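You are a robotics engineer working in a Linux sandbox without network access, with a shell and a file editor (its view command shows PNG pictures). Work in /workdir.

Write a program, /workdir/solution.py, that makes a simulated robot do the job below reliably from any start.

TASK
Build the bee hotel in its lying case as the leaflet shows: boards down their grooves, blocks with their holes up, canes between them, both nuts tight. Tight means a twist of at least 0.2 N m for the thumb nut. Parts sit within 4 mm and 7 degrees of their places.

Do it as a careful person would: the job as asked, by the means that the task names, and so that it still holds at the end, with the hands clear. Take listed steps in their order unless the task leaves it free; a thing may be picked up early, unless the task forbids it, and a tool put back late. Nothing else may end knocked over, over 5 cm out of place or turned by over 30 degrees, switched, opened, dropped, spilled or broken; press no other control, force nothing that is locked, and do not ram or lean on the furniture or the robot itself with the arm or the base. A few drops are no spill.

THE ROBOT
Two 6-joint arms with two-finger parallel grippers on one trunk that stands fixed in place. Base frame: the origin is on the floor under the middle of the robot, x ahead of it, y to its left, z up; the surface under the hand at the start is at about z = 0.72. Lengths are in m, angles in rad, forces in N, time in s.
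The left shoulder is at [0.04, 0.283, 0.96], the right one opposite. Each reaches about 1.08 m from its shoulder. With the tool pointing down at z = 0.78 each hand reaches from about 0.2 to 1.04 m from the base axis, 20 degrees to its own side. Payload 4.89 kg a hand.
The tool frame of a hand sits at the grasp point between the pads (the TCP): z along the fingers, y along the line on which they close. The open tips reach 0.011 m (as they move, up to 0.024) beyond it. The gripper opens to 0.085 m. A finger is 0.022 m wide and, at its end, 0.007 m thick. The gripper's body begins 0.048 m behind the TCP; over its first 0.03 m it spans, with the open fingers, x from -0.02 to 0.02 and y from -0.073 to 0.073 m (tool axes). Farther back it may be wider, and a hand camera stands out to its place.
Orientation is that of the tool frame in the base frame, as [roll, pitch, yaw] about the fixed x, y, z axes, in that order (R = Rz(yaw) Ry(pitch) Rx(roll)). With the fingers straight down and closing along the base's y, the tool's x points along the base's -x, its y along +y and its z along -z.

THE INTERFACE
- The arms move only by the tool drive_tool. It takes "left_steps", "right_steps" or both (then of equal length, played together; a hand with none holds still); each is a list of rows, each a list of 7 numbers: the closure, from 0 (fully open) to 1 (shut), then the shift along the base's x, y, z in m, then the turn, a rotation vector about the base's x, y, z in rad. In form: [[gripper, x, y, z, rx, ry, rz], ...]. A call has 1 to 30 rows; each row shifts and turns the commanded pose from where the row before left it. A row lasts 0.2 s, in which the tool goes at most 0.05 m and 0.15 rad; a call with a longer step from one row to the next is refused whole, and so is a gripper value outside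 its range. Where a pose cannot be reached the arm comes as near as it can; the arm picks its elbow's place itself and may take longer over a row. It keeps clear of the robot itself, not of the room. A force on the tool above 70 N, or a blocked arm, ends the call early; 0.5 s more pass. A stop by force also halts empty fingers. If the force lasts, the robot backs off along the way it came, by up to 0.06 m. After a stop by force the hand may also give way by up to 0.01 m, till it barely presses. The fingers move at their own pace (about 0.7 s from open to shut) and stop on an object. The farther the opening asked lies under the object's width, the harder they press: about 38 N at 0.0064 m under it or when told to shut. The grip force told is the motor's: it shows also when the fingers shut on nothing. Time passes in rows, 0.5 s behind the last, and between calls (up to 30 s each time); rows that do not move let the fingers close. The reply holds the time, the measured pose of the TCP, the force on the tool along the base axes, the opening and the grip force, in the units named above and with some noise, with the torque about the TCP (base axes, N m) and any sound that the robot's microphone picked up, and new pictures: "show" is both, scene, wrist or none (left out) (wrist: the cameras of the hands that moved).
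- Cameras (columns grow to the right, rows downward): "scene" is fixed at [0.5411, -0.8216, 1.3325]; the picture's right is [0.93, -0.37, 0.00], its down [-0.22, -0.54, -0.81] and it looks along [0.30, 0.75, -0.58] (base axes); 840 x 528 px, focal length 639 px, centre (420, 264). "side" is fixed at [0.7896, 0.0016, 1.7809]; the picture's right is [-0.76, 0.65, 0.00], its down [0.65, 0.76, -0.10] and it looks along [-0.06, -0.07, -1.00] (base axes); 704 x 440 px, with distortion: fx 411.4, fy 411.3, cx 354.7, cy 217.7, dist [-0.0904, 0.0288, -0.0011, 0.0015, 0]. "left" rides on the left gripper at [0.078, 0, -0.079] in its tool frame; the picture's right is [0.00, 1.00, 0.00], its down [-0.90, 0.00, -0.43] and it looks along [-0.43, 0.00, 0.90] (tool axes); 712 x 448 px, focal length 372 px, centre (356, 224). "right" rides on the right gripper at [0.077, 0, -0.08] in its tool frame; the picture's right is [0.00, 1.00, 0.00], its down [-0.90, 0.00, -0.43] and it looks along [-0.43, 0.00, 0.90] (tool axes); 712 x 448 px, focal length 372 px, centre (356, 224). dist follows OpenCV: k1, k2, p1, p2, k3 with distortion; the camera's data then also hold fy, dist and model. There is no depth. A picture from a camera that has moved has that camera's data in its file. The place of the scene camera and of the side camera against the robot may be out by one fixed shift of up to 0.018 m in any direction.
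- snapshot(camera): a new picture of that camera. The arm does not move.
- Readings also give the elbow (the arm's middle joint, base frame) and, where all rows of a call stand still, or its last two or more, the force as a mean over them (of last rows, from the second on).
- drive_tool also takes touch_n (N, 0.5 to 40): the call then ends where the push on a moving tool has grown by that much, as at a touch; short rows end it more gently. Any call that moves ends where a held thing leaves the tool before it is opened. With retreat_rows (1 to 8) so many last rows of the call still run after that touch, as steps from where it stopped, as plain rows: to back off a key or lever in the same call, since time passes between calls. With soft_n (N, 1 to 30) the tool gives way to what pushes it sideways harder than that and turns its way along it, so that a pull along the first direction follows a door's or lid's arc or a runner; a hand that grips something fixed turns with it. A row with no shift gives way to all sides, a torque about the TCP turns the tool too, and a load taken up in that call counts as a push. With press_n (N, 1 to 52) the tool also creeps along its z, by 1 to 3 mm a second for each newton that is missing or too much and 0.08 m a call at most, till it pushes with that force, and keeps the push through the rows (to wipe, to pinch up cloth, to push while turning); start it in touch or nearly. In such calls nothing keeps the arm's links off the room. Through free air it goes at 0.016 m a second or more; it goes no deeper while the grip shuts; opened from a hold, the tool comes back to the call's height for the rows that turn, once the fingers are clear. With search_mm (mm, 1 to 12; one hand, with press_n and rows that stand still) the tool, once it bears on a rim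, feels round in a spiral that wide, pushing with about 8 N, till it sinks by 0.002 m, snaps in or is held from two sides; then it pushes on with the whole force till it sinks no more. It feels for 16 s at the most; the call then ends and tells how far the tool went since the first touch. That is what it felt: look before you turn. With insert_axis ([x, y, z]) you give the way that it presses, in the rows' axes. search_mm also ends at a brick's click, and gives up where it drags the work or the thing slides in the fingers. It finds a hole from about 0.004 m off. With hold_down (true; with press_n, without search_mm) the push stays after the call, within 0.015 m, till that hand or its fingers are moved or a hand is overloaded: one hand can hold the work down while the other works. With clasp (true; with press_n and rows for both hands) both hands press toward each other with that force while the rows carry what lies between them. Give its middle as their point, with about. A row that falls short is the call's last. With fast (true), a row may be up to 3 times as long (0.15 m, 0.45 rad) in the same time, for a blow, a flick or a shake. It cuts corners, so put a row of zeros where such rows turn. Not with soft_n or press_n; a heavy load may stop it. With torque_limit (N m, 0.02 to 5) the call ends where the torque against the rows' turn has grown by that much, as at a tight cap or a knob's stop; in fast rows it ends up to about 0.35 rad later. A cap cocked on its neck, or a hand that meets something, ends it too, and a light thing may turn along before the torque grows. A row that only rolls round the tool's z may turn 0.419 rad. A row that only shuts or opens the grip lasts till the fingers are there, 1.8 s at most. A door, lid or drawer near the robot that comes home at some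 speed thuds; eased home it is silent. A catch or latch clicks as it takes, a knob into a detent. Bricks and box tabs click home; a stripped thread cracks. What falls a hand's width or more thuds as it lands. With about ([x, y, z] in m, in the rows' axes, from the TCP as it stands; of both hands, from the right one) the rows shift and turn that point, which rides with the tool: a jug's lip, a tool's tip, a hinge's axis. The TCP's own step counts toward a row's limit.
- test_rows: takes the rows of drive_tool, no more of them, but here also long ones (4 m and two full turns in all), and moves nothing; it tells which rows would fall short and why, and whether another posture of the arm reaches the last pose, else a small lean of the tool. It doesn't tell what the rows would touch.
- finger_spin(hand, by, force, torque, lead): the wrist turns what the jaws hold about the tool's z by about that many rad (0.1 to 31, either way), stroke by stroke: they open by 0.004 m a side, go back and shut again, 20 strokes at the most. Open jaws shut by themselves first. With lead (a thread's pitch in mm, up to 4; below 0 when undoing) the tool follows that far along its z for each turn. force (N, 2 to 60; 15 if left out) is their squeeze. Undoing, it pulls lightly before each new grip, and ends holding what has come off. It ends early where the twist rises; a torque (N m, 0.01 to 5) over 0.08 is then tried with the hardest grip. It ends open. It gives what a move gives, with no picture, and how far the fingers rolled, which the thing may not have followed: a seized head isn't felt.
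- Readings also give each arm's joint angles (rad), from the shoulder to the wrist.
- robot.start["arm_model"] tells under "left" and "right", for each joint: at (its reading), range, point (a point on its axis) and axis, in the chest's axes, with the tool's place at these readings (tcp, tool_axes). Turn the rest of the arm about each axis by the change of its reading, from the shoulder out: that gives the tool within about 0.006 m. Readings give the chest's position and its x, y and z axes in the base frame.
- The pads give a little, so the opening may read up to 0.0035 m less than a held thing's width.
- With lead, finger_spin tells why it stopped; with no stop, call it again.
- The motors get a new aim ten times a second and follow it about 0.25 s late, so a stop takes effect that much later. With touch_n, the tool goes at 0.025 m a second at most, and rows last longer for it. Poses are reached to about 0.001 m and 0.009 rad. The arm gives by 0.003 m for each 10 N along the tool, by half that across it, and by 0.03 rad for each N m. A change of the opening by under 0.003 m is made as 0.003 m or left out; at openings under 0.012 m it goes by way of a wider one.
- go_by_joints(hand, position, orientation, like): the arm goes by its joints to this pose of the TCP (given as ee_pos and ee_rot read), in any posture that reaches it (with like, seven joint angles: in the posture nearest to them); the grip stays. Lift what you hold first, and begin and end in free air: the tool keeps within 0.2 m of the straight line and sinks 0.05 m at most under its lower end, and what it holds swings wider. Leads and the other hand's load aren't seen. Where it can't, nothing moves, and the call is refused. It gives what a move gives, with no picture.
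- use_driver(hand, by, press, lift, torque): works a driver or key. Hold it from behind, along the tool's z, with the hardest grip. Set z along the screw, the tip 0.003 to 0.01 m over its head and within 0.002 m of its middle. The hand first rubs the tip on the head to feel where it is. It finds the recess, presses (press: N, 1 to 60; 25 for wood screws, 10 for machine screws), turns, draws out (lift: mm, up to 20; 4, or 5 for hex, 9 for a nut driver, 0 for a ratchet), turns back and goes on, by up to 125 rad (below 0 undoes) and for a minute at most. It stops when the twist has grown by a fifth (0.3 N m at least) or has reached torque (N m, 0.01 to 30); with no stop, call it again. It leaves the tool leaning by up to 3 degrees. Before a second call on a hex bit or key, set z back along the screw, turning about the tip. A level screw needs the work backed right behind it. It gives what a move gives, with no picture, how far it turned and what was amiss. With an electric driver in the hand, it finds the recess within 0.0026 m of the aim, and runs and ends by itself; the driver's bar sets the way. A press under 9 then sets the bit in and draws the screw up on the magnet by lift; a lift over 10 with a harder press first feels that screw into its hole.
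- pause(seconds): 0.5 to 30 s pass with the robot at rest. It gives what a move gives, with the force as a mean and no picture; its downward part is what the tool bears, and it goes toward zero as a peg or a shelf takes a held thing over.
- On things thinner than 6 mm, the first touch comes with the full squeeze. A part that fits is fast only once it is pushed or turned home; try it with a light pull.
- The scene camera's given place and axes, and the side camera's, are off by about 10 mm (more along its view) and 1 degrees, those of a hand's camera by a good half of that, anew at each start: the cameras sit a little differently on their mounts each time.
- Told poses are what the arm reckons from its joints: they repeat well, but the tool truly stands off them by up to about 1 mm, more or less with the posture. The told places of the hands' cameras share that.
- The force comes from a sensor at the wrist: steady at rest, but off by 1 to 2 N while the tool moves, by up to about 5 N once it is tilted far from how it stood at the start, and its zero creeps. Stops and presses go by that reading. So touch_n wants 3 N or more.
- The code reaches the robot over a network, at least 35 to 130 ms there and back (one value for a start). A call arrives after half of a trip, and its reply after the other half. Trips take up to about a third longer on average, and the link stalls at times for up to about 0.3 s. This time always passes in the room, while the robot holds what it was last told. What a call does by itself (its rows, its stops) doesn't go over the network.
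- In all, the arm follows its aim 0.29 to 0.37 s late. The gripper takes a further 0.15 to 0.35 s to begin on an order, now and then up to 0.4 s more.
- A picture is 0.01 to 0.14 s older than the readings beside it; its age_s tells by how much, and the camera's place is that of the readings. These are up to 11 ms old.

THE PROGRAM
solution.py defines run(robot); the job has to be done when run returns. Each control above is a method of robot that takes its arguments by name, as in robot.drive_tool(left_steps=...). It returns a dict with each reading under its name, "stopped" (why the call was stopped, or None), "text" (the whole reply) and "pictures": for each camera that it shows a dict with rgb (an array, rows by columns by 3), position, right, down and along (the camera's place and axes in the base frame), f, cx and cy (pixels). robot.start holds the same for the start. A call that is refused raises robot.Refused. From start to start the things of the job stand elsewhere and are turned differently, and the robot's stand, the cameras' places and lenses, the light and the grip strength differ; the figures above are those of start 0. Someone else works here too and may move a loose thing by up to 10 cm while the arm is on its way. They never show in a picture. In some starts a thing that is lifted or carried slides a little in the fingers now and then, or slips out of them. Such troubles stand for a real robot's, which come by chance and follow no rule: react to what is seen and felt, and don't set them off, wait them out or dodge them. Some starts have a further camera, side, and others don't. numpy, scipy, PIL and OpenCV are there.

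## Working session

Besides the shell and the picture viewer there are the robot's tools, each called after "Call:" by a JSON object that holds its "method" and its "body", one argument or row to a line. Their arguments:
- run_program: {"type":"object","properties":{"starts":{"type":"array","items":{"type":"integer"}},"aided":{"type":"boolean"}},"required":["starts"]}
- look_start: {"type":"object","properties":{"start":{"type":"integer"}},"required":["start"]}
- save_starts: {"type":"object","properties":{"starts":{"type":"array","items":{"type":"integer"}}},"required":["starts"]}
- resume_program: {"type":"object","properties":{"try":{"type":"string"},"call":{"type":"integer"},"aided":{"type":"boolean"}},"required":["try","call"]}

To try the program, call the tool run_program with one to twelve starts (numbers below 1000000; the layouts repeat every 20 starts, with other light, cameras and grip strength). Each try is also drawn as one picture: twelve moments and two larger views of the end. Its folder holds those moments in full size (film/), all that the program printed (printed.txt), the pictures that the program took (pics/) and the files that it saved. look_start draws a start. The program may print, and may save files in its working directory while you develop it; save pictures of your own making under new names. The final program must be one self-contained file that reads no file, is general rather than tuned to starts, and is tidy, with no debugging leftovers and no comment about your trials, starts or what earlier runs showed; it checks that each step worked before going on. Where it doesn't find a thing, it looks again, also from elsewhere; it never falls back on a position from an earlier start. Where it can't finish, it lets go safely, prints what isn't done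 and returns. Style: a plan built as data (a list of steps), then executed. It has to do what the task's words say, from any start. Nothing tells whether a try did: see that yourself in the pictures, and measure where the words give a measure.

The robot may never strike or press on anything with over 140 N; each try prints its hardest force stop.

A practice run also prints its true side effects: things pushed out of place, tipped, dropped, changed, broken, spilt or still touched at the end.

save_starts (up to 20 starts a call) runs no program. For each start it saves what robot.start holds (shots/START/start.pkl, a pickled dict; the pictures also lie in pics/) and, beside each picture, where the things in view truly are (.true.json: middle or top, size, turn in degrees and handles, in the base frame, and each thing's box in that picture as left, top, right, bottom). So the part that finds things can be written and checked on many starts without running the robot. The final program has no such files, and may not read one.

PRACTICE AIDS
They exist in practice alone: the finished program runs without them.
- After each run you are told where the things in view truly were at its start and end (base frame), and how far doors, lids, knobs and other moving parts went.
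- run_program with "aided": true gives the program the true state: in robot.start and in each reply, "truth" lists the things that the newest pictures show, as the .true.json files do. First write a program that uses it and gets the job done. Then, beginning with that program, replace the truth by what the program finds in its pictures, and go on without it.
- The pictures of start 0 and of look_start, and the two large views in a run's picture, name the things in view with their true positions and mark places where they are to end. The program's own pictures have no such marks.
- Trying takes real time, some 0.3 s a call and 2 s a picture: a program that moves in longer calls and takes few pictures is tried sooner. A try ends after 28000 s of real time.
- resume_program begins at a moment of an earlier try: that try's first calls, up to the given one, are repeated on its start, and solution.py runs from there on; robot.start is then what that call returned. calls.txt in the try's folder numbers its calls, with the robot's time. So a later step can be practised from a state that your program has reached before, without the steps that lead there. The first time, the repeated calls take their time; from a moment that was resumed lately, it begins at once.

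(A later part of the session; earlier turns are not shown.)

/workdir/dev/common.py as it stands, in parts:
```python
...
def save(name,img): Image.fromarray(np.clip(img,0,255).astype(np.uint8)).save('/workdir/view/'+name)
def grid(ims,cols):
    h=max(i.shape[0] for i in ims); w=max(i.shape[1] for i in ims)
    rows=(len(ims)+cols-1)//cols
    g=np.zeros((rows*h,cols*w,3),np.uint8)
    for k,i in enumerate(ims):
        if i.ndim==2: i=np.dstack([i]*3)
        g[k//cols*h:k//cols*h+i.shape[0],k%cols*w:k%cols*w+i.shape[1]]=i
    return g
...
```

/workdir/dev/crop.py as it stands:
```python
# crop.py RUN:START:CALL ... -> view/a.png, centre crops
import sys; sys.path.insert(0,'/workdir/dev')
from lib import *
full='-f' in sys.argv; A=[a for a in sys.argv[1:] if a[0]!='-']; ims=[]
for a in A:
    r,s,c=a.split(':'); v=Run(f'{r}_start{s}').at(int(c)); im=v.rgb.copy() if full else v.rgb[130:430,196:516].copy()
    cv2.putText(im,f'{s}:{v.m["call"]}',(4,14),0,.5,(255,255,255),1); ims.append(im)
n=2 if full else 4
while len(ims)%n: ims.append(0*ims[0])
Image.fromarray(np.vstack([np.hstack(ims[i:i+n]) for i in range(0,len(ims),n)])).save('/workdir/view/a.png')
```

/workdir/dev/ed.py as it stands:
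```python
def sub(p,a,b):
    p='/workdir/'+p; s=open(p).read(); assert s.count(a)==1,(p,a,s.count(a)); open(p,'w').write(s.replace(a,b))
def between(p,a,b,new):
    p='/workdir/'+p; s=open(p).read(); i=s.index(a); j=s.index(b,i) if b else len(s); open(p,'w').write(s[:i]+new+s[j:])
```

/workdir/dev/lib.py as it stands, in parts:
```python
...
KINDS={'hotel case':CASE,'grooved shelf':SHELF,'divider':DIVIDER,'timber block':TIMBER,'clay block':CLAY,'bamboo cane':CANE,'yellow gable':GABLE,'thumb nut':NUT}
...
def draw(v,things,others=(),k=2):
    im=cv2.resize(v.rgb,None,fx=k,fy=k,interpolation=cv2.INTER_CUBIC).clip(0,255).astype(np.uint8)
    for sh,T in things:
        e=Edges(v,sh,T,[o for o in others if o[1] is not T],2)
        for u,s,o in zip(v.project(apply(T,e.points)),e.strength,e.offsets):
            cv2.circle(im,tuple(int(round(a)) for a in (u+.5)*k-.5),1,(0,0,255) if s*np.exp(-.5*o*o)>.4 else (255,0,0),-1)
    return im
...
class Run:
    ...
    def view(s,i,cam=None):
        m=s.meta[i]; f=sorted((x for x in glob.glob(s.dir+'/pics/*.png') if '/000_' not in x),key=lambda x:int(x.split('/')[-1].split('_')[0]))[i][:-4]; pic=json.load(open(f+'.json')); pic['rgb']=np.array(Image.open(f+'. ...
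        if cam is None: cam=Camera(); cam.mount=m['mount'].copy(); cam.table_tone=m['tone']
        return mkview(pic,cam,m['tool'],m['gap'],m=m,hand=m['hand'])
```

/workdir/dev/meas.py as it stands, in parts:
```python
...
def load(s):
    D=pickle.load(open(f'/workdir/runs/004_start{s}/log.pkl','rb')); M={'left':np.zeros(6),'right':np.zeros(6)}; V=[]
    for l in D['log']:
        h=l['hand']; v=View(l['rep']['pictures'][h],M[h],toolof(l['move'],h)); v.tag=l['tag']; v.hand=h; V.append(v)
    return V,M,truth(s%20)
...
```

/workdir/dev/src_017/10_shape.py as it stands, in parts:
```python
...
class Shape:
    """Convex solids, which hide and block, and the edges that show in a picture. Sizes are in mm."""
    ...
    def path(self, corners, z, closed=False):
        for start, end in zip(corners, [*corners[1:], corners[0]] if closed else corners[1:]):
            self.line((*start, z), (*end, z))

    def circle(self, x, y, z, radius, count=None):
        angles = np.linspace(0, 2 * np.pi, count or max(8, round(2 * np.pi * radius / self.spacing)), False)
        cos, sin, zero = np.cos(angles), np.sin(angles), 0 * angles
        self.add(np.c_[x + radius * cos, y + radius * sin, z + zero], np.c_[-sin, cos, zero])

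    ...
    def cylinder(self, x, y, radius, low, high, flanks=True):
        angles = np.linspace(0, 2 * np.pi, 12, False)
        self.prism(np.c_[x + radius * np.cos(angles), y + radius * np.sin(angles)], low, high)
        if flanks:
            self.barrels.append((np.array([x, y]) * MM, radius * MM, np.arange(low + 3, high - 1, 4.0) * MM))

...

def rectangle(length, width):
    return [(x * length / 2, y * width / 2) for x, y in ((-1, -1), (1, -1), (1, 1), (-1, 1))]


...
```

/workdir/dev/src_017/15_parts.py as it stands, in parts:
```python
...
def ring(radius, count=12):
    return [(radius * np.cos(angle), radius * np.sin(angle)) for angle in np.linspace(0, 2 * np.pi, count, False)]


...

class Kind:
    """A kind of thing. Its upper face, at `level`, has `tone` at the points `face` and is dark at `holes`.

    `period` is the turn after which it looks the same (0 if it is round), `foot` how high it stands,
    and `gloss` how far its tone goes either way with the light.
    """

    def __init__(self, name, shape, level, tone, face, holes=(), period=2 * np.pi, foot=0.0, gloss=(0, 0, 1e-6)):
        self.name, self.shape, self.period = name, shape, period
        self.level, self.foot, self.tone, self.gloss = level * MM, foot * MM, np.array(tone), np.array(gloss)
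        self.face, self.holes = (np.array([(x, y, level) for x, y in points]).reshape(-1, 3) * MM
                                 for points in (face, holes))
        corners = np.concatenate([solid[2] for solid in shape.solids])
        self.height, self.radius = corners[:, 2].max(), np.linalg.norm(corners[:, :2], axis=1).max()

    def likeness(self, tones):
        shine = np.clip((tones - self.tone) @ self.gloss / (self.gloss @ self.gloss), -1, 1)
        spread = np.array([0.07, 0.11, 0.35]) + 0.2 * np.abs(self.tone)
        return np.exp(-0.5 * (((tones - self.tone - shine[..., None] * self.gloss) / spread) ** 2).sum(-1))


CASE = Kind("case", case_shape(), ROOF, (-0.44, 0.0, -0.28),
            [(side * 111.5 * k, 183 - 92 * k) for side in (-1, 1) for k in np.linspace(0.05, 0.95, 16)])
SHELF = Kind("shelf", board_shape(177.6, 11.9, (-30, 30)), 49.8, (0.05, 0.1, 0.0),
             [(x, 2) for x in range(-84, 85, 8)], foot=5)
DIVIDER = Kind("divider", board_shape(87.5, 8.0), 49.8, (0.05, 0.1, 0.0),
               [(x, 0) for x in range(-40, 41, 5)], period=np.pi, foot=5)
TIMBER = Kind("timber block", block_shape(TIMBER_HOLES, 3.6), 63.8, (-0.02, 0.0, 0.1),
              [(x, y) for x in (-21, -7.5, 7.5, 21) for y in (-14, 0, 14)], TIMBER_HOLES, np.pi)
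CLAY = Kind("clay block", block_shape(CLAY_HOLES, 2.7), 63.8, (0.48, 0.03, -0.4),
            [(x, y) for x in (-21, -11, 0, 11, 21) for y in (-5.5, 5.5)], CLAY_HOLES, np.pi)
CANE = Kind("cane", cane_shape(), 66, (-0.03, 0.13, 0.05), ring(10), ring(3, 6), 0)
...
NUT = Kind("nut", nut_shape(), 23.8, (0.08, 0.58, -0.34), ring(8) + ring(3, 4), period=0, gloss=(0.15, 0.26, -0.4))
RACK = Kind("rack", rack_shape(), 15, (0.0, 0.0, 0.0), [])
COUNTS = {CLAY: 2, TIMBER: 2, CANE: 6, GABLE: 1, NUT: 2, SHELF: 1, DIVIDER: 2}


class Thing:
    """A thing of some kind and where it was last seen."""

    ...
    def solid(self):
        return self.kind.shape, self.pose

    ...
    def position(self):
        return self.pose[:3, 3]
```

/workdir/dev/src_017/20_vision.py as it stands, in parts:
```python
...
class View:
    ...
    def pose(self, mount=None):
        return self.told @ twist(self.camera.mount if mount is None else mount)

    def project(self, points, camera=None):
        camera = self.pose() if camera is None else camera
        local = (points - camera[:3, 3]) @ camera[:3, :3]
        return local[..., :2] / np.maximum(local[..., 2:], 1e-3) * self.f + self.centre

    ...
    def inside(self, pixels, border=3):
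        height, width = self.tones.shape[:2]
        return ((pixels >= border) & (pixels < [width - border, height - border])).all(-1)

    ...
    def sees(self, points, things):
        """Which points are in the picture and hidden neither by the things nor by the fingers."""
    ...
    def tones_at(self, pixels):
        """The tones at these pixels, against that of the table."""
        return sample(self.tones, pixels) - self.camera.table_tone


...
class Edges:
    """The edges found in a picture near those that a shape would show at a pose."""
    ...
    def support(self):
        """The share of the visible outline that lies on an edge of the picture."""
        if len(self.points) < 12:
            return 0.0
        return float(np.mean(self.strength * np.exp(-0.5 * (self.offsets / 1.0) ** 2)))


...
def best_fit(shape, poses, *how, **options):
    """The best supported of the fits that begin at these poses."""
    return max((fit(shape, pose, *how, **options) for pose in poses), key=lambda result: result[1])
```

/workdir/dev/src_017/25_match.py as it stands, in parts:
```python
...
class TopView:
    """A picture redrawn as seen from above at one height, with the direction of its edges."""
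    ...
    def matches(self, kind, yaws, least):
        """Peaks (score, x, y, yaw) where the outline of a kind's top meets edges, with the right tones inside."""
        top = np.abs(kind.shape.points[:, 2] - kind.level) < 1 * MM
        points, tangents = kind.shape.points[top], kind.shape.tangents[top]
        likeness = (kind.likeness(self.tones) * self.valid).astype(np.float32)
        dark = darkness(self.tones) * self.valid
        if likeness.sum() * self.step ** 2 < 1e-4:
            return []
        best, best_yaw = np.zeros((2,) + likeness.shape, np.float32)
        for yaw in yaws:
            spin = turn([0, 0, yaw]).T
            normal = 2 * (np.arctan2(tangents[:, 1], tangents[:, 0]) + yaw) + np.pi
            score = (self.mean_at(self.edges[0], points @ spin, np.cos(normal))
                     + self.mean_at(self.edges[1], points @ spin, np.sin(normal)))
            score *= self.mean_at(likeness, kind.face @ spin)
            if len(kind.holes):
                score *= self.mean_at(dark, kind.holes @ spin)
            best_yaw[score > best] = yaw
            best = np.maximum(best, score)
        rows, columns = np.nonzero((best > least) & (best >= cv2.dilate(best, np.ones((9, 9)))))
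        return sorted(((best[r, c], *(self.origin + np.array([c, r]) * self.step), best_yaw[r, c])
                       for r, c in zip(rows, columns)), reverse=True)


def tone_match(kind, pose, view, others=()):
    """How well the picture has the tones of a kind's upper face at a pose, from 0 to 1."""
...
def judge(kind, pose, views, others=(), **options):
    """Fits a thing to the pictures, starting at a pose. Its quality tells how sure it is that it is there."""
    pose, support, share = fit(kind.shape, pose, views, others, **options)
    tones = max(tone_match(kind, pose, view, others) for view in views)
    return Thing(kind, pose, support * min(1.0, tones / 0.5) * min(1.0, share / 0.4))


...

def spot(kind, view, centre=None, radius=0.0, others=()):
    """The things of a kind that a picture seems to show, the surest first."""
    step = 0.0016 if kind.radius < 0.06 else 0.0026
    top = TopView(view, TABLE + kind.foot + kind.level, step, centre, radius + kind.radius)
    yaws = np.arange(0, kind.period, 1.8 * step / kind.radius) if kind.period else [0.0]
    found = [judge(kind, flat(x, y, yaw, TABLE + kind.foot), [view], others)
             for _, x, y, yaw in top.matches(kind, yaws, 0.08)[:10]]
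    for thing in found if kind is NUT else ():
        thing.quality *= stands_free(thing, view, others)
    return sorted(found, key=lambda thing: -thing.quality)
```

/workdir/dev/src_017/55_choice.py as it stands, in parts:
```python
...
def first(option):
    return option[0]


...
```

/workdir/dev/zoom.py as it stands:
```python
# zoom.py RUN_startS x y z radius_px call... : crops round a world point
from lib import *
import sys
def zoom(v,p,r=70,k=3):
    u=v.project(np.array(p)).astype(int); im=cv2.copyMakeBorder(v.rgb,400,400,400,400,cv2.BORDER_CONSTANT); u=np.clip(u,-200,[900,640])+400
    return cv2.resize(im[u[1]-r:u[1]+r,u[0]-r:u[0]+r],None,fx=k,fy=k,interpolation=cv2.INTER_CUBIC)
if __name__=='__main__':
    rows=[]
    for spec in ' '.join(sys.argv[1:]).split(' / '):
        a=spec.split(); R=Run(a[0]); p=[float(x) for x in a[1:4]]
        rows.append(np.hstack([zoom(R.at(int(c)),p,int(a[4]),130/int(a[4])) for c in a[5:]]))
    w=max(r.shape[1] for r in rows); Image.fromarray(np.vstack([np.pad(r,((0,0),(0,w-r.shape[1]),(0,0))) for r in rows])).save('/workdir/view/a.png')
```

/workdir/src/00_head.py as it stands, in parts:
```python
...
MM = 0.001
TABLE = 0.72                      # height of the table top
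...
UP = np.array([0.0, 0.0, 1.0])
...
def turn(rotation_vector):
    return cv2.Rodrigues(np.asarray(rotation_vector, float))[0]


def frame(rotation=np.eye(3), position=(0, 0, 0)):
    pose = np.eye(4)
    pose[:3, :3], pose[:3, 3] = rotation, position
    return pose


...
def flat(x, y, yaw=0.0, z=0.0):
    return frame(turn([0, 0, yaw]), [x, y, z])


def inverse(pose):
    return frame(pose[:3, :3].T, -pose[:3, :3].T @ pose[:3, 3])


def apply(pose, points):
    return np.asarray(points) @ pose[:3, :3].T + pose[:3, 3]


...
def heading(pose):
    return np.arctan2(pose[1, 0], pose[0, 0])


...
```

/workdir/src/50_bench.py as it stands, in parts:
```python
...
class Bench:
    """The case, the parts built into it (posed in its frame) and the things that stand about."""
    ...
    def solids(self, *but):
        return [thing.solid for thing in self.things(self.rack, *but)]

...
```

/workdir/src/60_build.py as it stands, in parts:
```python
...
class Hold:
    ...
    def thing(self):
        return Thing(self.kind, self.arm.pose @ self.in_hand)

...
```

View /workdir/view/a.png

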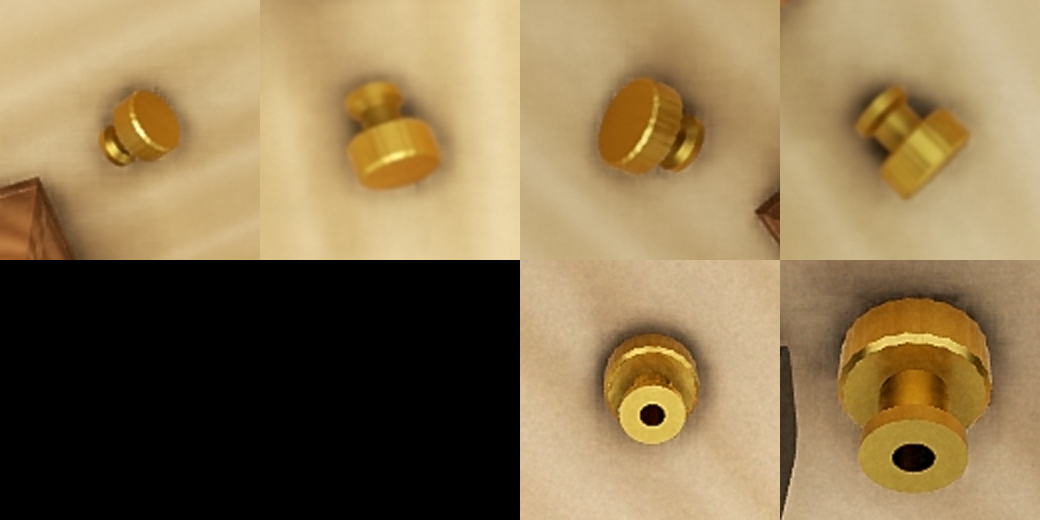

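```bash
cd /workdir/dev; ./lg 018 229 399 416 150; python crop.py -f 018:229:407 018:229:410; python - <<'EOF'
from PIL import Image
im=Image.open('/workdir/view/a.png'); im.resize((im.width*3//4,im.height*3//4)).save('/workdir/view/a.png')
EOF
```

```text
[400 825.0] l n18 to5 (592.9 28.7 767.2) e (0.1 0.5 -0.8) (-1 5 -0) F (-0.1 0.7 -0.8) Mz 0.01 g26.0/18 part (-164.5 -105.1 11.2)(-5 1 1215) 
[401 828.4] l n16 to3 (593.1 28.6 755.6) e (0.3 0.4 5.6) (-3 6 -0) F (0.1 0.4 -0.5) Mz 0.03 g26.0/18 part (-164.4 -104.9 -0.4)(-7 0 1215) @14 TOUCH
[402 829.7] l n1 (593.1 28.6 755.6) e (0.0 0.0 0.0) (2 -1 -0) F (-0.1 0.5 -0.4) Mz 0.03 g32.0/0 
[403 831.2] l n4 (592.8 28.8 785.5) e (-0.3 0.2 -0.1) (1 -3 -1) F (-0.4 0.8 -1.9) Mz 0.01 g32.0/0 
[404 832.3] l n2 (592.6 28.9 844.0) e (-0.5 0.3 -0.1) (-0 -4 -1) F (0.0 0.6 -1.9) Mz 0.00 g32.0/0 
[404 832.3] set_down done None
[405 834.6] l n8 (399.4 199.8 999.6) e (-0.6 -0.2 -0.4) (0 -9 4) F (-0.1 0.1 -0.5) Mz 0.00 g32.0/0 
[406 838.7] r n17 (589.7 30.2 849.3) e (-0.3 0.2 0.8) (-3 -2 5) F (1.1 0.6 -0.4) Mz 0.00 g56.0/0 
[407 838.7] track nut True q0.80 (591.1 29.8 720.0)(0 0 524)
[408 840.8] r n6 (590.8 29.9 782.1) e (-0.3 0.1 -0.3) (-3 -2 5) F (0.4 0.3 -0.4) Mz 0.01 g42.0/0 
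[409 843.1] r n8 to5 (590.9 29.9 754.4) e (-0.2 0.1 0.0) (-3 -2 5) F (0.4 0.6 0.0) Mz 0.01 g42.0/0 
[410 843.1] take_stock nut 
[410 843.1] track nut False q0.80 (591.1 29.8 720.0)(0 0 524)
[410 843.1] TROUBLE grasp the nut is not between the fingers
[411 844.4] r n1 (590.9 29.9 754.5) e (-0.4 -0.3 -0.1) (-3 -2 5) F (0.3 0.6 0.0) Mz 0.01 g48.0/0 
[412 845.9] r n4 (590.7 29.9 784.7) e (-0.6 -0.3 0.1) (-3 -2 5) F (0.9 0.6 -0.9) Mz -0.01 g48.0/0 
[413 847.0] r n2 (590.7 30.0 844.4) e (-0.6 -0.2 0.2) (-2 -4 5) F (0.8 0.2 -1.2) Mz -0.01 g48.0/0 
[414 850.6] r n14 (449.1 -450.4 999.0) e (-0.9 -0.4 -1.0) (4 2 4) F (0.2 0.2 -0.2) Mz -0.01 g48.0/0 
[415 853.5] l n11 (617.2 15.1 900.2) e (-0.2 -0.3 0.2) (3 -8 0) F (-0.2 0.7 -0.7) Mz 0.00 g85.2/0 
[416 853.5] take_stock nut 
```

View /workdir/view/a.png

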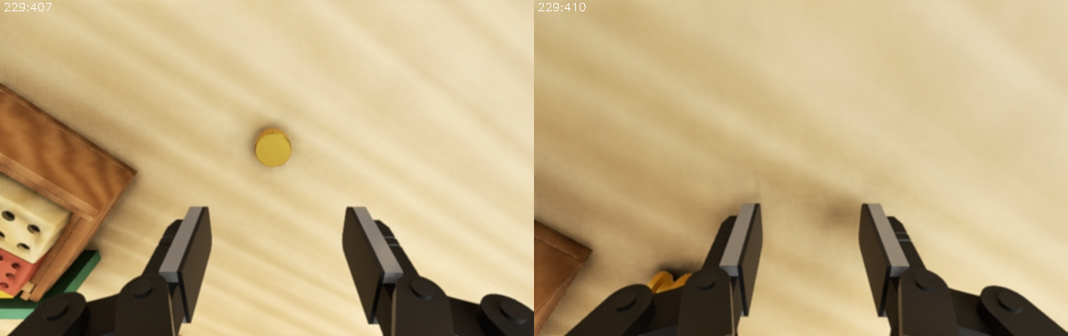

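```bash
cd /workdir/dev; cat > drops.py <<'EOF'
from zoom import *
def toppled():
    out=[]
    for s in (2,3,6,10,12):
        R=Run(f'017_start{s}'); seen=[]
        for d in pickle.load(open(R.dir+'/drops.pkl','rb')):
            for t in d['truth']:
                if t['name'] in KINDS and t['tilt']>20 and np.linalg.norm(np.array(t['centre'][:2])-d['pose'][:2,3])<.16 and not any(np.linalg.norm(np.array(t['centre'])-c)<.004 for c in seen):
                    seen.append(np.array(t['centre'])); out.append((s,R,d,t))
    return out
if __name__=='__main__':
    T=toppled()
    for i,(s,R,d,t) in enumerate(T): print(i,s,d['kind'],'|',t['name'],t['centre'],t['yaw'],t['tilt'],t['foot_top_z'],d['pics'])
    print(T[0][3])
    sel=[int(a) for a in sys.argv[1:]]
    if sel: save('a.png',grid([zoom(T[i][1].view(p),T[i][3]['centre'],80,1.25) for i in sel for p in (T[i][2]['pics']*3)[:3]],6))
EOF
python drops.py
```

```text
0 2 cane | bamboo cane [0.747, 0.089, 0.733] -82.0 90 [0.717, 0.748] [74, 75, 76]
1 2 cane | bamboo cane [0.572, 0.172, 0.733] -162.0 90 [0.715, 0.75] [80, 81, 82]
2 3 divider | divider [0.726, 0.188, 0.724] -84.0 90 [0.72, 0.728] [24, 25, 26]
3 3 divider | bamboo cane [0.669, 0.17, 0.733] -80.0 90 [0.718, 0.747] [24, 25, 26]
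4 3 shelf | grooved shelf [0.81, 0.122, 0.74] -87.0 90 [0.734, 0.746] [36, 37, 38]
5 3 cane | bamboo cane [0.655, 0.047, 0.733] -133.0 90 [0.718, 0.747] [73, 74, 75]
6 3 cane | bamboo cane [0.635, 0.094, 0.733] -62.0 90 [0.717, 0.748] [79, 80, 81]
7 3 cane | bamboo cane [0.692, 0.188, 0.738] -52.0 79 [0.719, 0.758] [84, 85, 86]
8 3 cane | bamboo cane [0.671, 0.154, 0.732] -81.0 90 [0.719, 0.746] [84, 85, 86]
9 6 divider | divider [0.788, 0.146, 0.724] -80.0 90 [0.72, 0.728] [23, 24, 25]
10 6 divider | bamboo cane [0.733, 0.113, 0.733] 92.0 90 [0.716, 0.749] [23, 24, 25]
11 6 nut | thumb nut [0.77, 0.273, 0.732] 41.0 180 [0.72, 0.744] [38, 39, 40]
12 6 cane | bamboo cane [0.656, 0.174, 0.733] -170.0 90 [0.717, 0.748] [70, 71, 72]
13 6 cane | bamboo cane [0.737, 0.171, 0.732] -150.0 90 [0.715, 0.75] [76, 77, 78]
14 6 cane | bamboo cane [0.739, 0.075, 0.733] -81.0 90 [0.715, 0.75] [76, 77, 78]
15 6 cane | bamboo cane [0.652, 0.174, 0.733] -170.0 90 [0.72, 0.746] [76, 77, 78]
16 10 divider | divider [0.868, 0.14, 0.741] -91.0 80 [0.732, 0.749] [29, 30, 31]
17 10 nut | thumb nut [0.801, 0.412, 0.732] 87.0 180 [0.72, 0.744] [39]
18 10 clay block | clay block [0.842, -0.309, 0.745] -35.0 90 [0.72, 0.77] [59, 60, 61]
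19 10 cane | bamboo cane [0.765, 0.177, 0.733] -7.0 90 [0.719, 0.746] [64, 65, 66]
20 10 cane | bamboo cane [0.606, 0.134, 0.732] -57.0 90 [0.718, 0.747] [69, 70, 71]
21 10 cane | bamboo cane [0.903, -0.01, 0.733] -135.0 90 [0.715, 0.75] [81, 82, 83]
22 10 cane | bamboo cane [0.62, 0.112, 0.733] -59.0 90 [0.715, 0.75] [86, 87, 88]
23 12 timber block | timber block [0.711, -0.472, 0.745] -94.0 90 [0.72, 0.77] [45, 46, 47]
24 12 cane | bamboo cane [0.693, 0.261, 0.733] -174.0 90 [0.715, 0.75] [66, 67, 68]
25 12 cane | bamboo cane [0.594, 0.053, 0.733] -174.0 90 [0.715, 0.75] [71, 72, 73]
26 12 cane | bamboo cane [0.654, 0.007, 0.733] 0.0 90 [0.718, 0.747] [76, 77, 78]
27 12 cane | bamboo cane [0.756, 0.18, 0.732] 143.0 90 [0.72, 0.745] [81, 82, 83]
{'name': 'bamboo cane', 'centre': [0.747, 0.089, 0.733], 'size': [0.025, 0.025, 0.066], 'yaw': -82.0, 'tilt': 90, 'foot_top_z': [0.717, 0.748]}
```

```bash
cd /workdir/dev; python drops.py 0 1 2 4 7 16 18 23 13 21 >/dev/null
```

```text
(no output)
```

View /workdir/view/a.png

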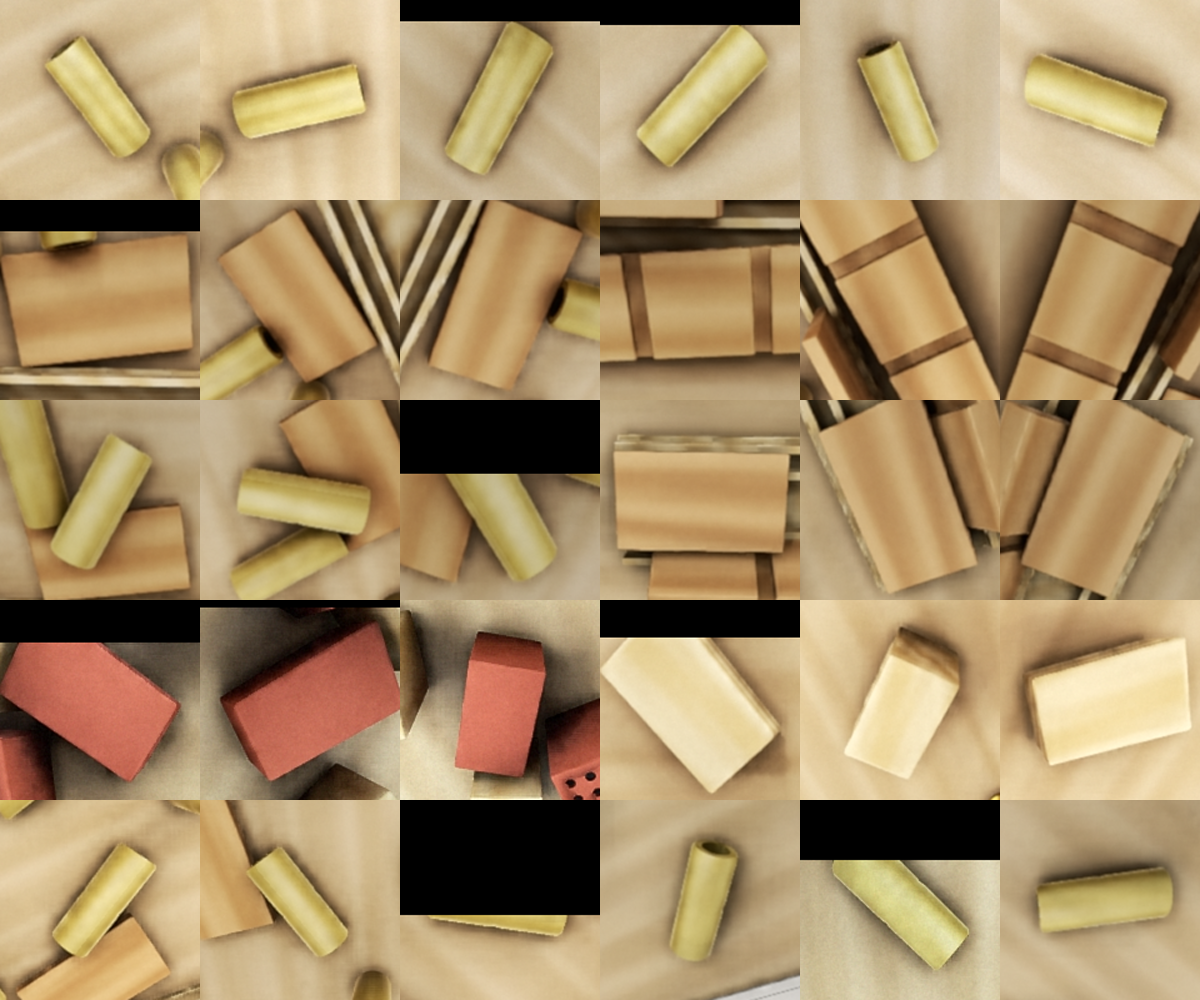

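```bash
cd /workdir/dev; cat > /tmp/e2.py <<'EOF'
from ed import *
sub('src/10_shape.py','''def rectangle(length, width):''','''class Turned(Shape):
    """A shape at a pose."""

    def __init__(self, base, pose):
        super().__init__()
        self.base, self.pose, spin = base, pose, pose[:3, :3].T
        self.points, self.tangents = apply(pose, base.points), base.tangents @ spin
        self.solids = [(normals @ spin, levels + normals @ spin @ pose[:3, 3], apply(pose, corners))
                       for normals, levels, corners in base.solids]

    def outline(self, eye):
        points, tangents = self.base.outline(apply(inverse(self.pose), eye))
        return apply(self.pose, points), tangents @ self.pose[:3, :3].T


def rectangle(length, width):''')
between('src/15_parts.py','class Kind:','    def likeness','''class Kind:
    """A kind of thing. Its upper face, at `level`, has `tone` at the points `face` and is dark at `holes`.

    `period` is the turn after which it looks the same (0 if it is round), `feet` how high it may stand,
    and `gloss` how far its tone goes either way with the light. `contour` are the edges to look for first.
    """

    def __init__(self, name, shape, level, tone, face, holes=(), period=2 * np.pi, feet=(0,), gloss=(0, 0, 1e-6)):
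        self.name, self.shape, self.period, self.part = name, shape, period, self
        self.level, self.feet, self.tone, self.gloss = level * MM, np.multiply(feet, MM), np.array(tone), np.array(gloss)
        self.face, self.holes = (np.array([(x, y, level) for x, y in points]).reshape(-1, 3) * MM
                                 for points in (face, holes))
        self.corners = np.concatenate([solid[2] for solid in shape.solids])
        self.height, self.radius = self.corners[:, 2].max(), np.linalg.norm(self.corners[:, :2], axis=1).max()
        top = np.abs(shape.points[:, 2] - self.level) < 1 * MM
        self.contour = shape.points[top], shape.tangents[top]

''')
sub('src/15_parts.py','''CASE = Kind("case"''','''class Toppled(Kind):
    """A part that lies on another face than its foot.

    The quarter turn that brings its x upright makes it the kind `better`, whose frame is at `to_better`.
    """

    def __init__(self, how, better, yaw, period, face=None, holes=(), girth=None, tone=None, feet=(0,)):
        rotation, part = turn([0, np.pi / 2, 0]) @ turn([0, 0, yaw]), better.part
        corners = better.corners @ rotation.T
        self.better, self.size = better, np.ptp(corners, axis=0) / MM
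        self.to_better = frame(rotation, self.size * [-0.5, -0.5, 0] * MM - corners.min(0))
        length, width, height = self.size
        face = face or [(x * length, y * width) for x in (-0.4, -0.25, 0, 0.25, 0.4) for y in (-0.2, 0.2)]
        super().__init__(f"{part.name} {how}", Turned(better.shape, self.to_better), height, tone or part.tone,
                         face, holes, period, feet, part.gloss)
        self.part = part
        if girth:         # what is round shows its outline at half its height
            contour = Shape()
            contour.path(girth, height / 2, True)
            self.contour = contour.points, contour.tangents


def toppled_block(block):
    on_side = Toppled("on its side", block, np.pi / 2, 2 * np.pi)
    return [on_side, Toppled("on its narrow side", block, 0, 2 * np.pi), Toppled("upside down", on_side, 0, np.pi)]


def toppled_board(board, yaws):
    on_end = Toppled("on end", board, 0, board.period)
    return [on_end, *(Toppled("lying flat", on_end, yaw, np.pi, feet=(0, 15)) for yaw in yaws)]


def toppled_nut(nut):
    on_side = Toppled("on its side", nut, 0, 2 * np.pi, [(x, y) for x in (3, 6, 9) for y in (-4, 0, 4)],
                      girth=[(12, 13), (0, 13), (0, 5.5), (-9.6, 5.5), (-12, 8.4),
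                             (-12, -8.4), (-9.6, -5.5), (0, -5.5), (0, -13), (12, -13)])
    return [on_side, Toppled("upside down", on_side, 0, 0, ring(5.7), [(0, 0)])]


CASE = Kind("case"''')
sub('src/15_parts.py','for x in range(-84, 85, 8)], foot=5)','for x in range(-84, 85, 8)], feet=(5, 0))')
sub('src/15_parts.py','period=np.pi, foot=5)','period=np.pi, feet=(5, 0))')
sub('src/15_parts.py','''DIVIDER: 2}
''','''DIVIDER: 2}
TOPPLED = [*toppled_block(TIMBER), *toppled_block(CLAY), *toppled_nut(NUT),
           *toppled_board(DIVIDER, [np.pi / 2]), *toppled_board(SHELF, [np.pi / 2, -np.pi / 2]),
           Toppled("on its side", CANE, 0, np.pi, girth=rectangle(67, 26))]
''')
sub('src/25_match.py','''        top = np.abs(kind.shape.points[:, 2] - kind.level) < 1 * MM
        points, tangents = kind.shape.points[top], kind.shape.tangents[top]
''','''        points, tangents = kind.contour
''')
sub('src/25_match.py','''"""Peaks (score, x, y, yaw) where the outline of a kind's top meets edges, with the right tones inside."""''','''"""Peaks (score, x, y, yaw) where a kind's contour meets edges, with the right tones inside."""''')
between('src/25_match.py','def spot(','    for thing in found if','''def spot(kind, view, centre=None, radius=0.0, others=(), foot=None):
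    """The things of a kind that a picture seems to show, the surest first."""
    step, z = 0.0016 if kind.radius < 0.06 else 0.0026, TABLE + (kind.feet[0] if foot is None else foot)
    top = TopView(view, z + np.median(kind.contour[0][:, 2]), step, centre, radius + kind.radius)
    yaws = np.arange(0, kind.period, 1.8 * step / kind.radius) if kind.period else [0.0]
    found = [judge(kind, flat(x, y, yaw, z), [view], others) for _, x, y, yaw in top.matches(kind, yaws, 0.08)[:10]]
''')
EOF
PYTHONPATH=. python /tmp/e2.py; cat > t12.py <<'EOF'
from drops import *
for k in TOPPLED: print(k.name,k.size.round(1),len(k.contour[0]),round(np.median(k.contour[0][:,2])*1e3,1))
def state(m,but=()):
    b=Bench(); b.case=Thing(CASE,m['case'],1); b.rack=m['rack'] is not None and Thing(RACK,m['rack']) or None; b.sides=m['sides']
    b.loose=[Thing(BYNAME[k],p) for k,p in m['loose']]; b.built={l:Thing(BYNAME[k],p) for l,(k,p) in m['built'].items()}; return b
S=[(KINDS[t['name']],np.array(t['centre']),[R.view(p) for p in d['pics']],d['pose'][:3,3]) for s,R,d,t in toppled()]
R=Run('018_start229'); S.append((NUT,np.array([.666,-.005,.732]),[R.at(c) for c in (416,419,422)],np.array([.591,.03,.72])))
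R=Run('018_start232'); S.append((NUT,np.array([.695,.322,.732]),[R.at(c) for c in (545,548)],np.array([.656,.354,.72])))
pickle.dump([(k.name,c,[(v.rgb,) for v in V],p) for k,c,V,p in S[:0]],open('/tmp/x.pkl','wb'))
if __name__=='__main__':
  for i,(part,c,V,p) in enumerate(S):
    b=state(V[0].m); b.loose=[t for t in b.loose if np.linalg.norm(t.position[:2]-c[:2])>.06]; O=b.solids(); out=[]; t0=time.time()
    for k in [part]+[k for k in TOPPLED if k.part is part]:
        F=[t for v in V for f in k.feet for t in spot(k,v,p,.14,O,f)[:3]]
        J=[judge(k,t.pose,V,O) for t in F]
        if J:
            t=max(J,key=lambda t:t.quality); e=np.linalg.norm(t.position[:2]-c[:2])*1e3
            tones=[v.tones_at(v.project(apply(t.pose,k.face))).mean(0) for v in V if v.sees(apply(t.pose,k.face+.001*UP),[]).all()]
            out.append((t.quality,f'{k.name[len(part.name):]} q{t.quality:.2f} e{e:.0f} n{sum(np.linalg.norm(f.position[:2]-c[:2])<.004 for f in F)}',np.mean(tones,0).round(2) if tones else ''))
    out.sort(key=lambda o:-o[0]); print(i,part.name,' | '.join(o[1] for o in out[:3]),out and out[0][2],f'{time.time()-t0:.0f}s')
EOF
python t12.py
```

```text
timber block on its side [63.5 49.  37.6] 68 37.6
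timber block on its narrow side [63.5 37.6 49. ] 58 49.0
timber block upside down [37.6 49.  63.5] 70 63.5
clay block on its side [63.5 49.  37.6] 68 37.6
clay block on its narrow side [63.5 37.6 49. ] 58 49.0
clay block upside down [37.6 49.  63.5] 70 63.5
nut on its side [23.9 26.  26. ] 45 13.0
nut upside down [26.  26.  23.9] 24 23.9
divider on end [49.8  8.  87.5] 41 87.5
divider lying flat [87.5 49.8  8. ] 77 8.0
shelf on end [ 49.8  11.9 177.6] 56 177.6
shelf lying flat [177.6  49.8  11.9] 135 11.9
shelf lying flat [177.6  49.8  11.9] 164 11.9
cane on its side [65.5 24.4 24.4] 74 12.2
0 cane  q0.63 e68 n0 |  on its side q0.59 e2 n3 [-0.02  0.19  0.08] 2s
1 cane  on its side q0.63 e1 n2 |  q0.59 e97 n0 [-0.02  0.18  0.01] 2s
2 divider  q0.76 e94 n0 |  lying flat q0.74 e1 n3 |  on end q0.38 e38 n0 [0.02 0.04 0.15] 11s
3 cane  q0.64 e53 n0 |  on its side q0.47 e133 n0 [-0.05  0.02  0.21] 3s
4 shelf  lying flat q0.77 e1 n5 |  lying flat q0.72 e1 n5 |  on end q0.44 e54 n0 [0.08 0.13 0.01] 18s
5 cane  q0.74 e80 n0 |  on its side q0.65 e1 n3 [-0.03  0.17  0.13] 2s
6 cane  on its side q0.72 e84 n1 |  q0.68 e88 n0 [-0.02  0.2   0.06] 2s
7 cane  on its side q0.67 e41 n1 |  q0.64 e131 n0 [-0.02  0.19  0.02] 2s
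8 cane  on its side q0.67 e2 n1 |  q0.64 e96 n1 [-0.02  0.19  0.02] 2s
9 divider  q0.73 e154 n0 |  lying flat q0.72 e1 n3 |  on end q0.41 e150 n0 [ 0.09  0.17 -0.14] 12s
10 cane  q0.66 e131 n0 |  on its side q0.45 e128 n0 [-0.03  0.07  0.02] 3s
11 nut  upside down q0.70 e1 n3 |  q0.59 e5 n2 |  on its side q0.44 e2 n3 [-0.01  0.34 -0.06] 3s
12 cane  on its side q0.71 e97 n2 |  q0.67 e79 n0 [-0.03  0.12  0.05] 2s
13 cane  on its side q0.77 e1 n2 |  q0.67 e203 n0 [-0.02  0.2  -0.04] 2s
14 cane  on its side q0.77 e97 n1 |  q0.67 e145 n0 [-0.02  0.2  -0.04] 2s
15 cane  on its side q0.77 e86 n1 |  q0.67 e166 n0 [-0.02  0.2  -0.04] 2s
16 divider  q0.75 e125 n0 |  lying flat q0.72 e1 n2 |  on end q0.40 e106 n0 [ 0.12  0.15 -0.11] 10s
17 nut  upside down q0.74 e1 n1 |  q0.59 e3 n1 |  on its side q0.53 e182 n1 [-0.02  0.3   0.17] 1s
18 clay block  q0.86 e67 n0 |  upside down q0.83 e67 n1 |  on its narrow side q0.74 e1 n3 [ 0.51  0.02 -0.38] 8s
19 cane  q0.68 e177 n0 |  on its side q0.65 e1 n1 [-0.02  0.24 -0.01] 2s
20 cane  q0.67 e158 n0 |  on its side q0.60 e166 n1 [-0.02  0.18 -0.01] 2s
21 cane  on its side q0.69 e233 n1 |  q0.24 e220 n0 [-0.02  0.19  0.05] 2s
22 cane  on its side q0.78 e159 n3 |  q0.71 e163 n0 [-0.02  0.18 -0.01] 2s
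23 timber block  q0.73 e170 n0 |  upside down q0.70 e170 n2 |  on its narrow side q0.66 e1 n3 [-0.02  0.    0.09] 8s
24 cane  q0.77 e189 n0 |  on its side q0.72 e1 n3 [-0.04  0.09  0.12] 2s
25 cane  q0.76 e178 n0 |  on its side q0.71 e231 n1 [-0.03  0.14  0.1 ] 2s
26 cane  q0.72 e133 n0 |  on its side q0.70 e1 n2 [-0.04  0.13  0.14] 2s
27 cane  q0.77 e160 n0 |  on its side q0.72 e201 n0 [-0.04  0.05  0.14] 2s
28 nut  q0.43 e7 n1 |  on its side q0.43 e3 n3 |  upside down q0.40 e5 n1 [ 0.21  0.71 -0.54] 1s
29 nut  upside down q0.82 e1 n2 |  q0.47 e6 n0 |  on its side q0.47 e3 n1 [ 0.02  0.48 -0.17] 1s
```

```bash
cd /workdir/dev; cat > t13.py <<'EOF'
from t12 import *
def crop(v,t,r=55,k=2.4):
    im=draw(v,[t.solid],[t.solid],3); u=(v.project(t.position+.01*UP)*3).astype(int)+600
    return cv2.resize(cv2.copyMakeBorder(im,600,600,600,600,0)[u[1]-3*r:u[1]+3*r,u[0]-3*r:u[0]+3*r],(250,250),interpolation=cv2.INTER_AREA)
if __name__=='__main__':
  ims=[]
  for i,name in (0,'cane on its side'),(28,'nut on its side'),(11,'nut upside down'):
    part,c,V,p=S[i]; k=[k for k in TOPPLED if k.name==name][0]
    if i==28: V=V+[Run('018_start229').at(447)]
    J=[judge(k,flat(*c[:2],y,TABLE)@frame(turn([0,-a,0])),V,vary=freely,spread=[.01,.01,.003,1e-5,.2*bool(k.period)+1e-5,.3]) for y in np.arange(0,6.28,.3) for a in (0,.35)[:1+(i==28)]]
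    t=max(J,key=lambda t:t.quality); print(name,t.quality,t.position,'pitch',np.degrees(np.arcsin(t.pose[2,0])),[round(Edges(v,k.shape,t.pose,(),2).support(),2) for v in V],[round(tone_match(k,t.pose,v),2) for v in V])
    ims+=[crop(v,t,55 if i==0 else 32) for v in V]+[np.zeros((250,250,3),np.uint8)]*(4-len(V))
  save('a.png',grid(ims,4))
EOF
python t13.py | tail -3
```

```text
cane on its side 0.6211385186330923 [0.748 0.09  0.719] pitch 6.272912834330987 [0.71, 0.55, 0.59] [np.float64(0.81), np.float64(0.82), np.float64(0.75)]
nut on its side 0.5633563730672929 [ 0.666 -0.002  0.72 ] pitch 12.899533592628703 [0.66, 0.49, 0.57, 0.53] [np.float64(0.77), np.float64(0.83), np.float64(0.91), np.float64(0.99)]
nut upside down 0.7048834959319661 [0.77  0.274 0.721] pitch 3.027031483621006e-07 [0.63, 0.79, 0.7] [np.float64(0.99), np.float64(0.92), np.float64(0.88)]
```

View /workdir/view/a.png

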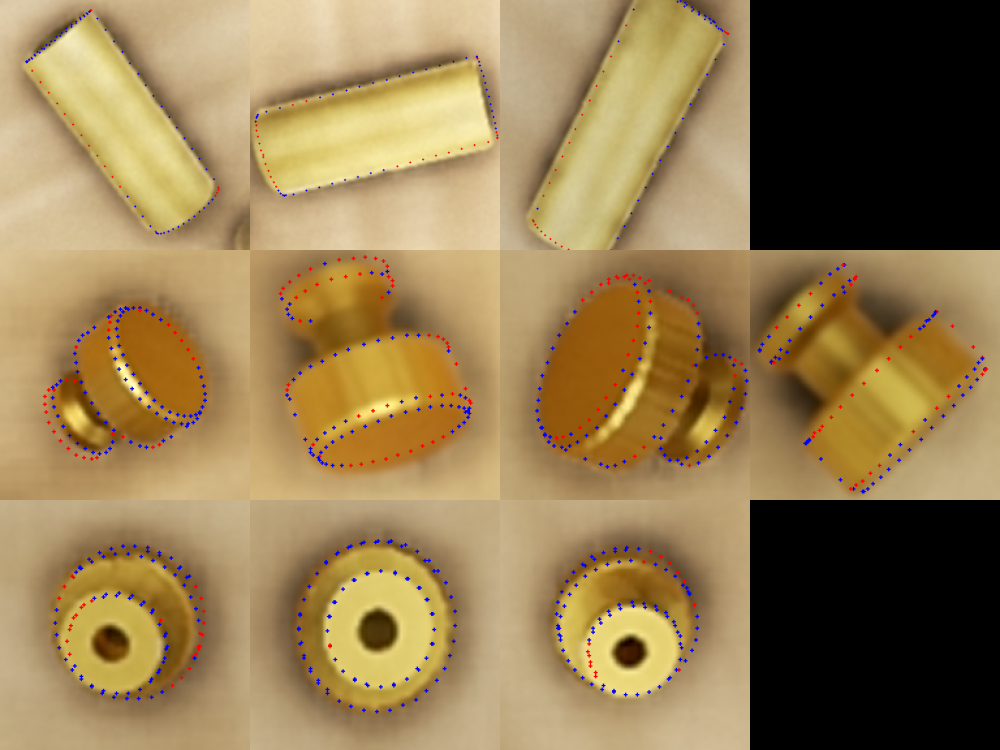

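```bash
cd /workdir/dev; sed -i 's/^for k in TOPPLED: print.*$//' t12.py; cat > t14.py <<'EOF'
from t13 import *
part,c,V,p=S[28]; V=V+[Run('018_start229').at(447)]
for a in (0,10,15,19,23,28):
    R=turn([0,np.pi/2-np.radians(a),0]); cs=NUT.corners@R.T; T=frame(R,[-(cs[:,0].min()+cs[:,0].max())/2,0,-cs[:,2].min()]); sh=Turned(NUT.shape,T)
    r=[best_fit(sh,[flat(*c[:2],y,TABLE) for y in np.arange(0,6.28,.3)],[v]) for v in V]
    print(a,[(round(x[1],2),*(x[0][:2,3]*1e3).round(1).tolist(),round(np.degrees(heading(x[0])))) for x in r])
for r0,r1,L in (12,12.2,65.5),(12.3,12.5,66),(12.5,12.7,66),(12.7,12.9,66),(12.3,12.9,66):
    s=Shape(2.0); s.circle(0,0,L,r0); s.circle(0,0,0,r0); s.cylinder(0,0,r1,0,L); sh=Turned(s,frame(turn([0,np.pi/2,0]),[-L/2e3,0,.0125])); q=[]
    for i in 0,1,5,13,19,24,26:
        part,c,V,p=S[i]
        for v in V:
            x=best_fit(sh,[flat(*c[:2],y,TABLE) for y in np.arange(0,3.14,.2)],[v])
            if x[2]>.3: q.append(x[1])
    print(r0,r1,L,np.round(np.mean(q),3),np.round(min(q),2))
EOF
python t14.py
```

```text
0 [(np.float64(0.5), 663.0, -4.2, 61), (np.float64(0.39), 667.0, -5.5, 65), (np.float64(0.46), 667.0, -3.4, -145), (np.float64(0.41), 667.7, -4.6, 106)]
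10 [(np.float64(0.69), 666.3, -3.6, 107), (np.float64(0.51), 666.7, -3.9, 107), (np.float64(0.61), 666.1, -5.5, 110), (np.float64(0.56), 667.2, -4.7, 104)]
15 [(np.float64(0.78), 666.3, -3.8, 108), (np.float64(0.63), 666.8, -4.0, 109), (np.float64(0.7), 666.1, -5.9, 108), (np.float64(0.56), 666.8, -3.5, 110)]
19 [(np.float64(0.82), 666.2, -3.2, 109), (np.float64(0.69), 666.6, -3.4, 108), (np.float64(0.79), 665.8, -5.2, 108), (np.float64(0.57), 666.9, -3.8, 109)]
23 [(np.float64(0.71), 666.3, -3.0, 108), (np.float64(0.52), 666.5, -4.1, 109), (np.float64(0.66), 665.9, -4.9, 106), (np.float64(0.46), 666.9, -3.4, 109)]
28 [(np.float64(0.66), 665.7, -3.2, 112), (np.float64(0.46), 666.6, -4.7, 114), (np.float64(0.65), 665.6, -5.0, 110), (np.float64(0.48), 667.2, -5.5, 111)]
12 12.2 65.5 0.761 0.65
12.3 12.5 66 0.792 0.62
12.5 12.7 66 0.801 0.63
12.7 12.9 66 0.776 0.65
12.3 12.9 66 0.821 0.65
```

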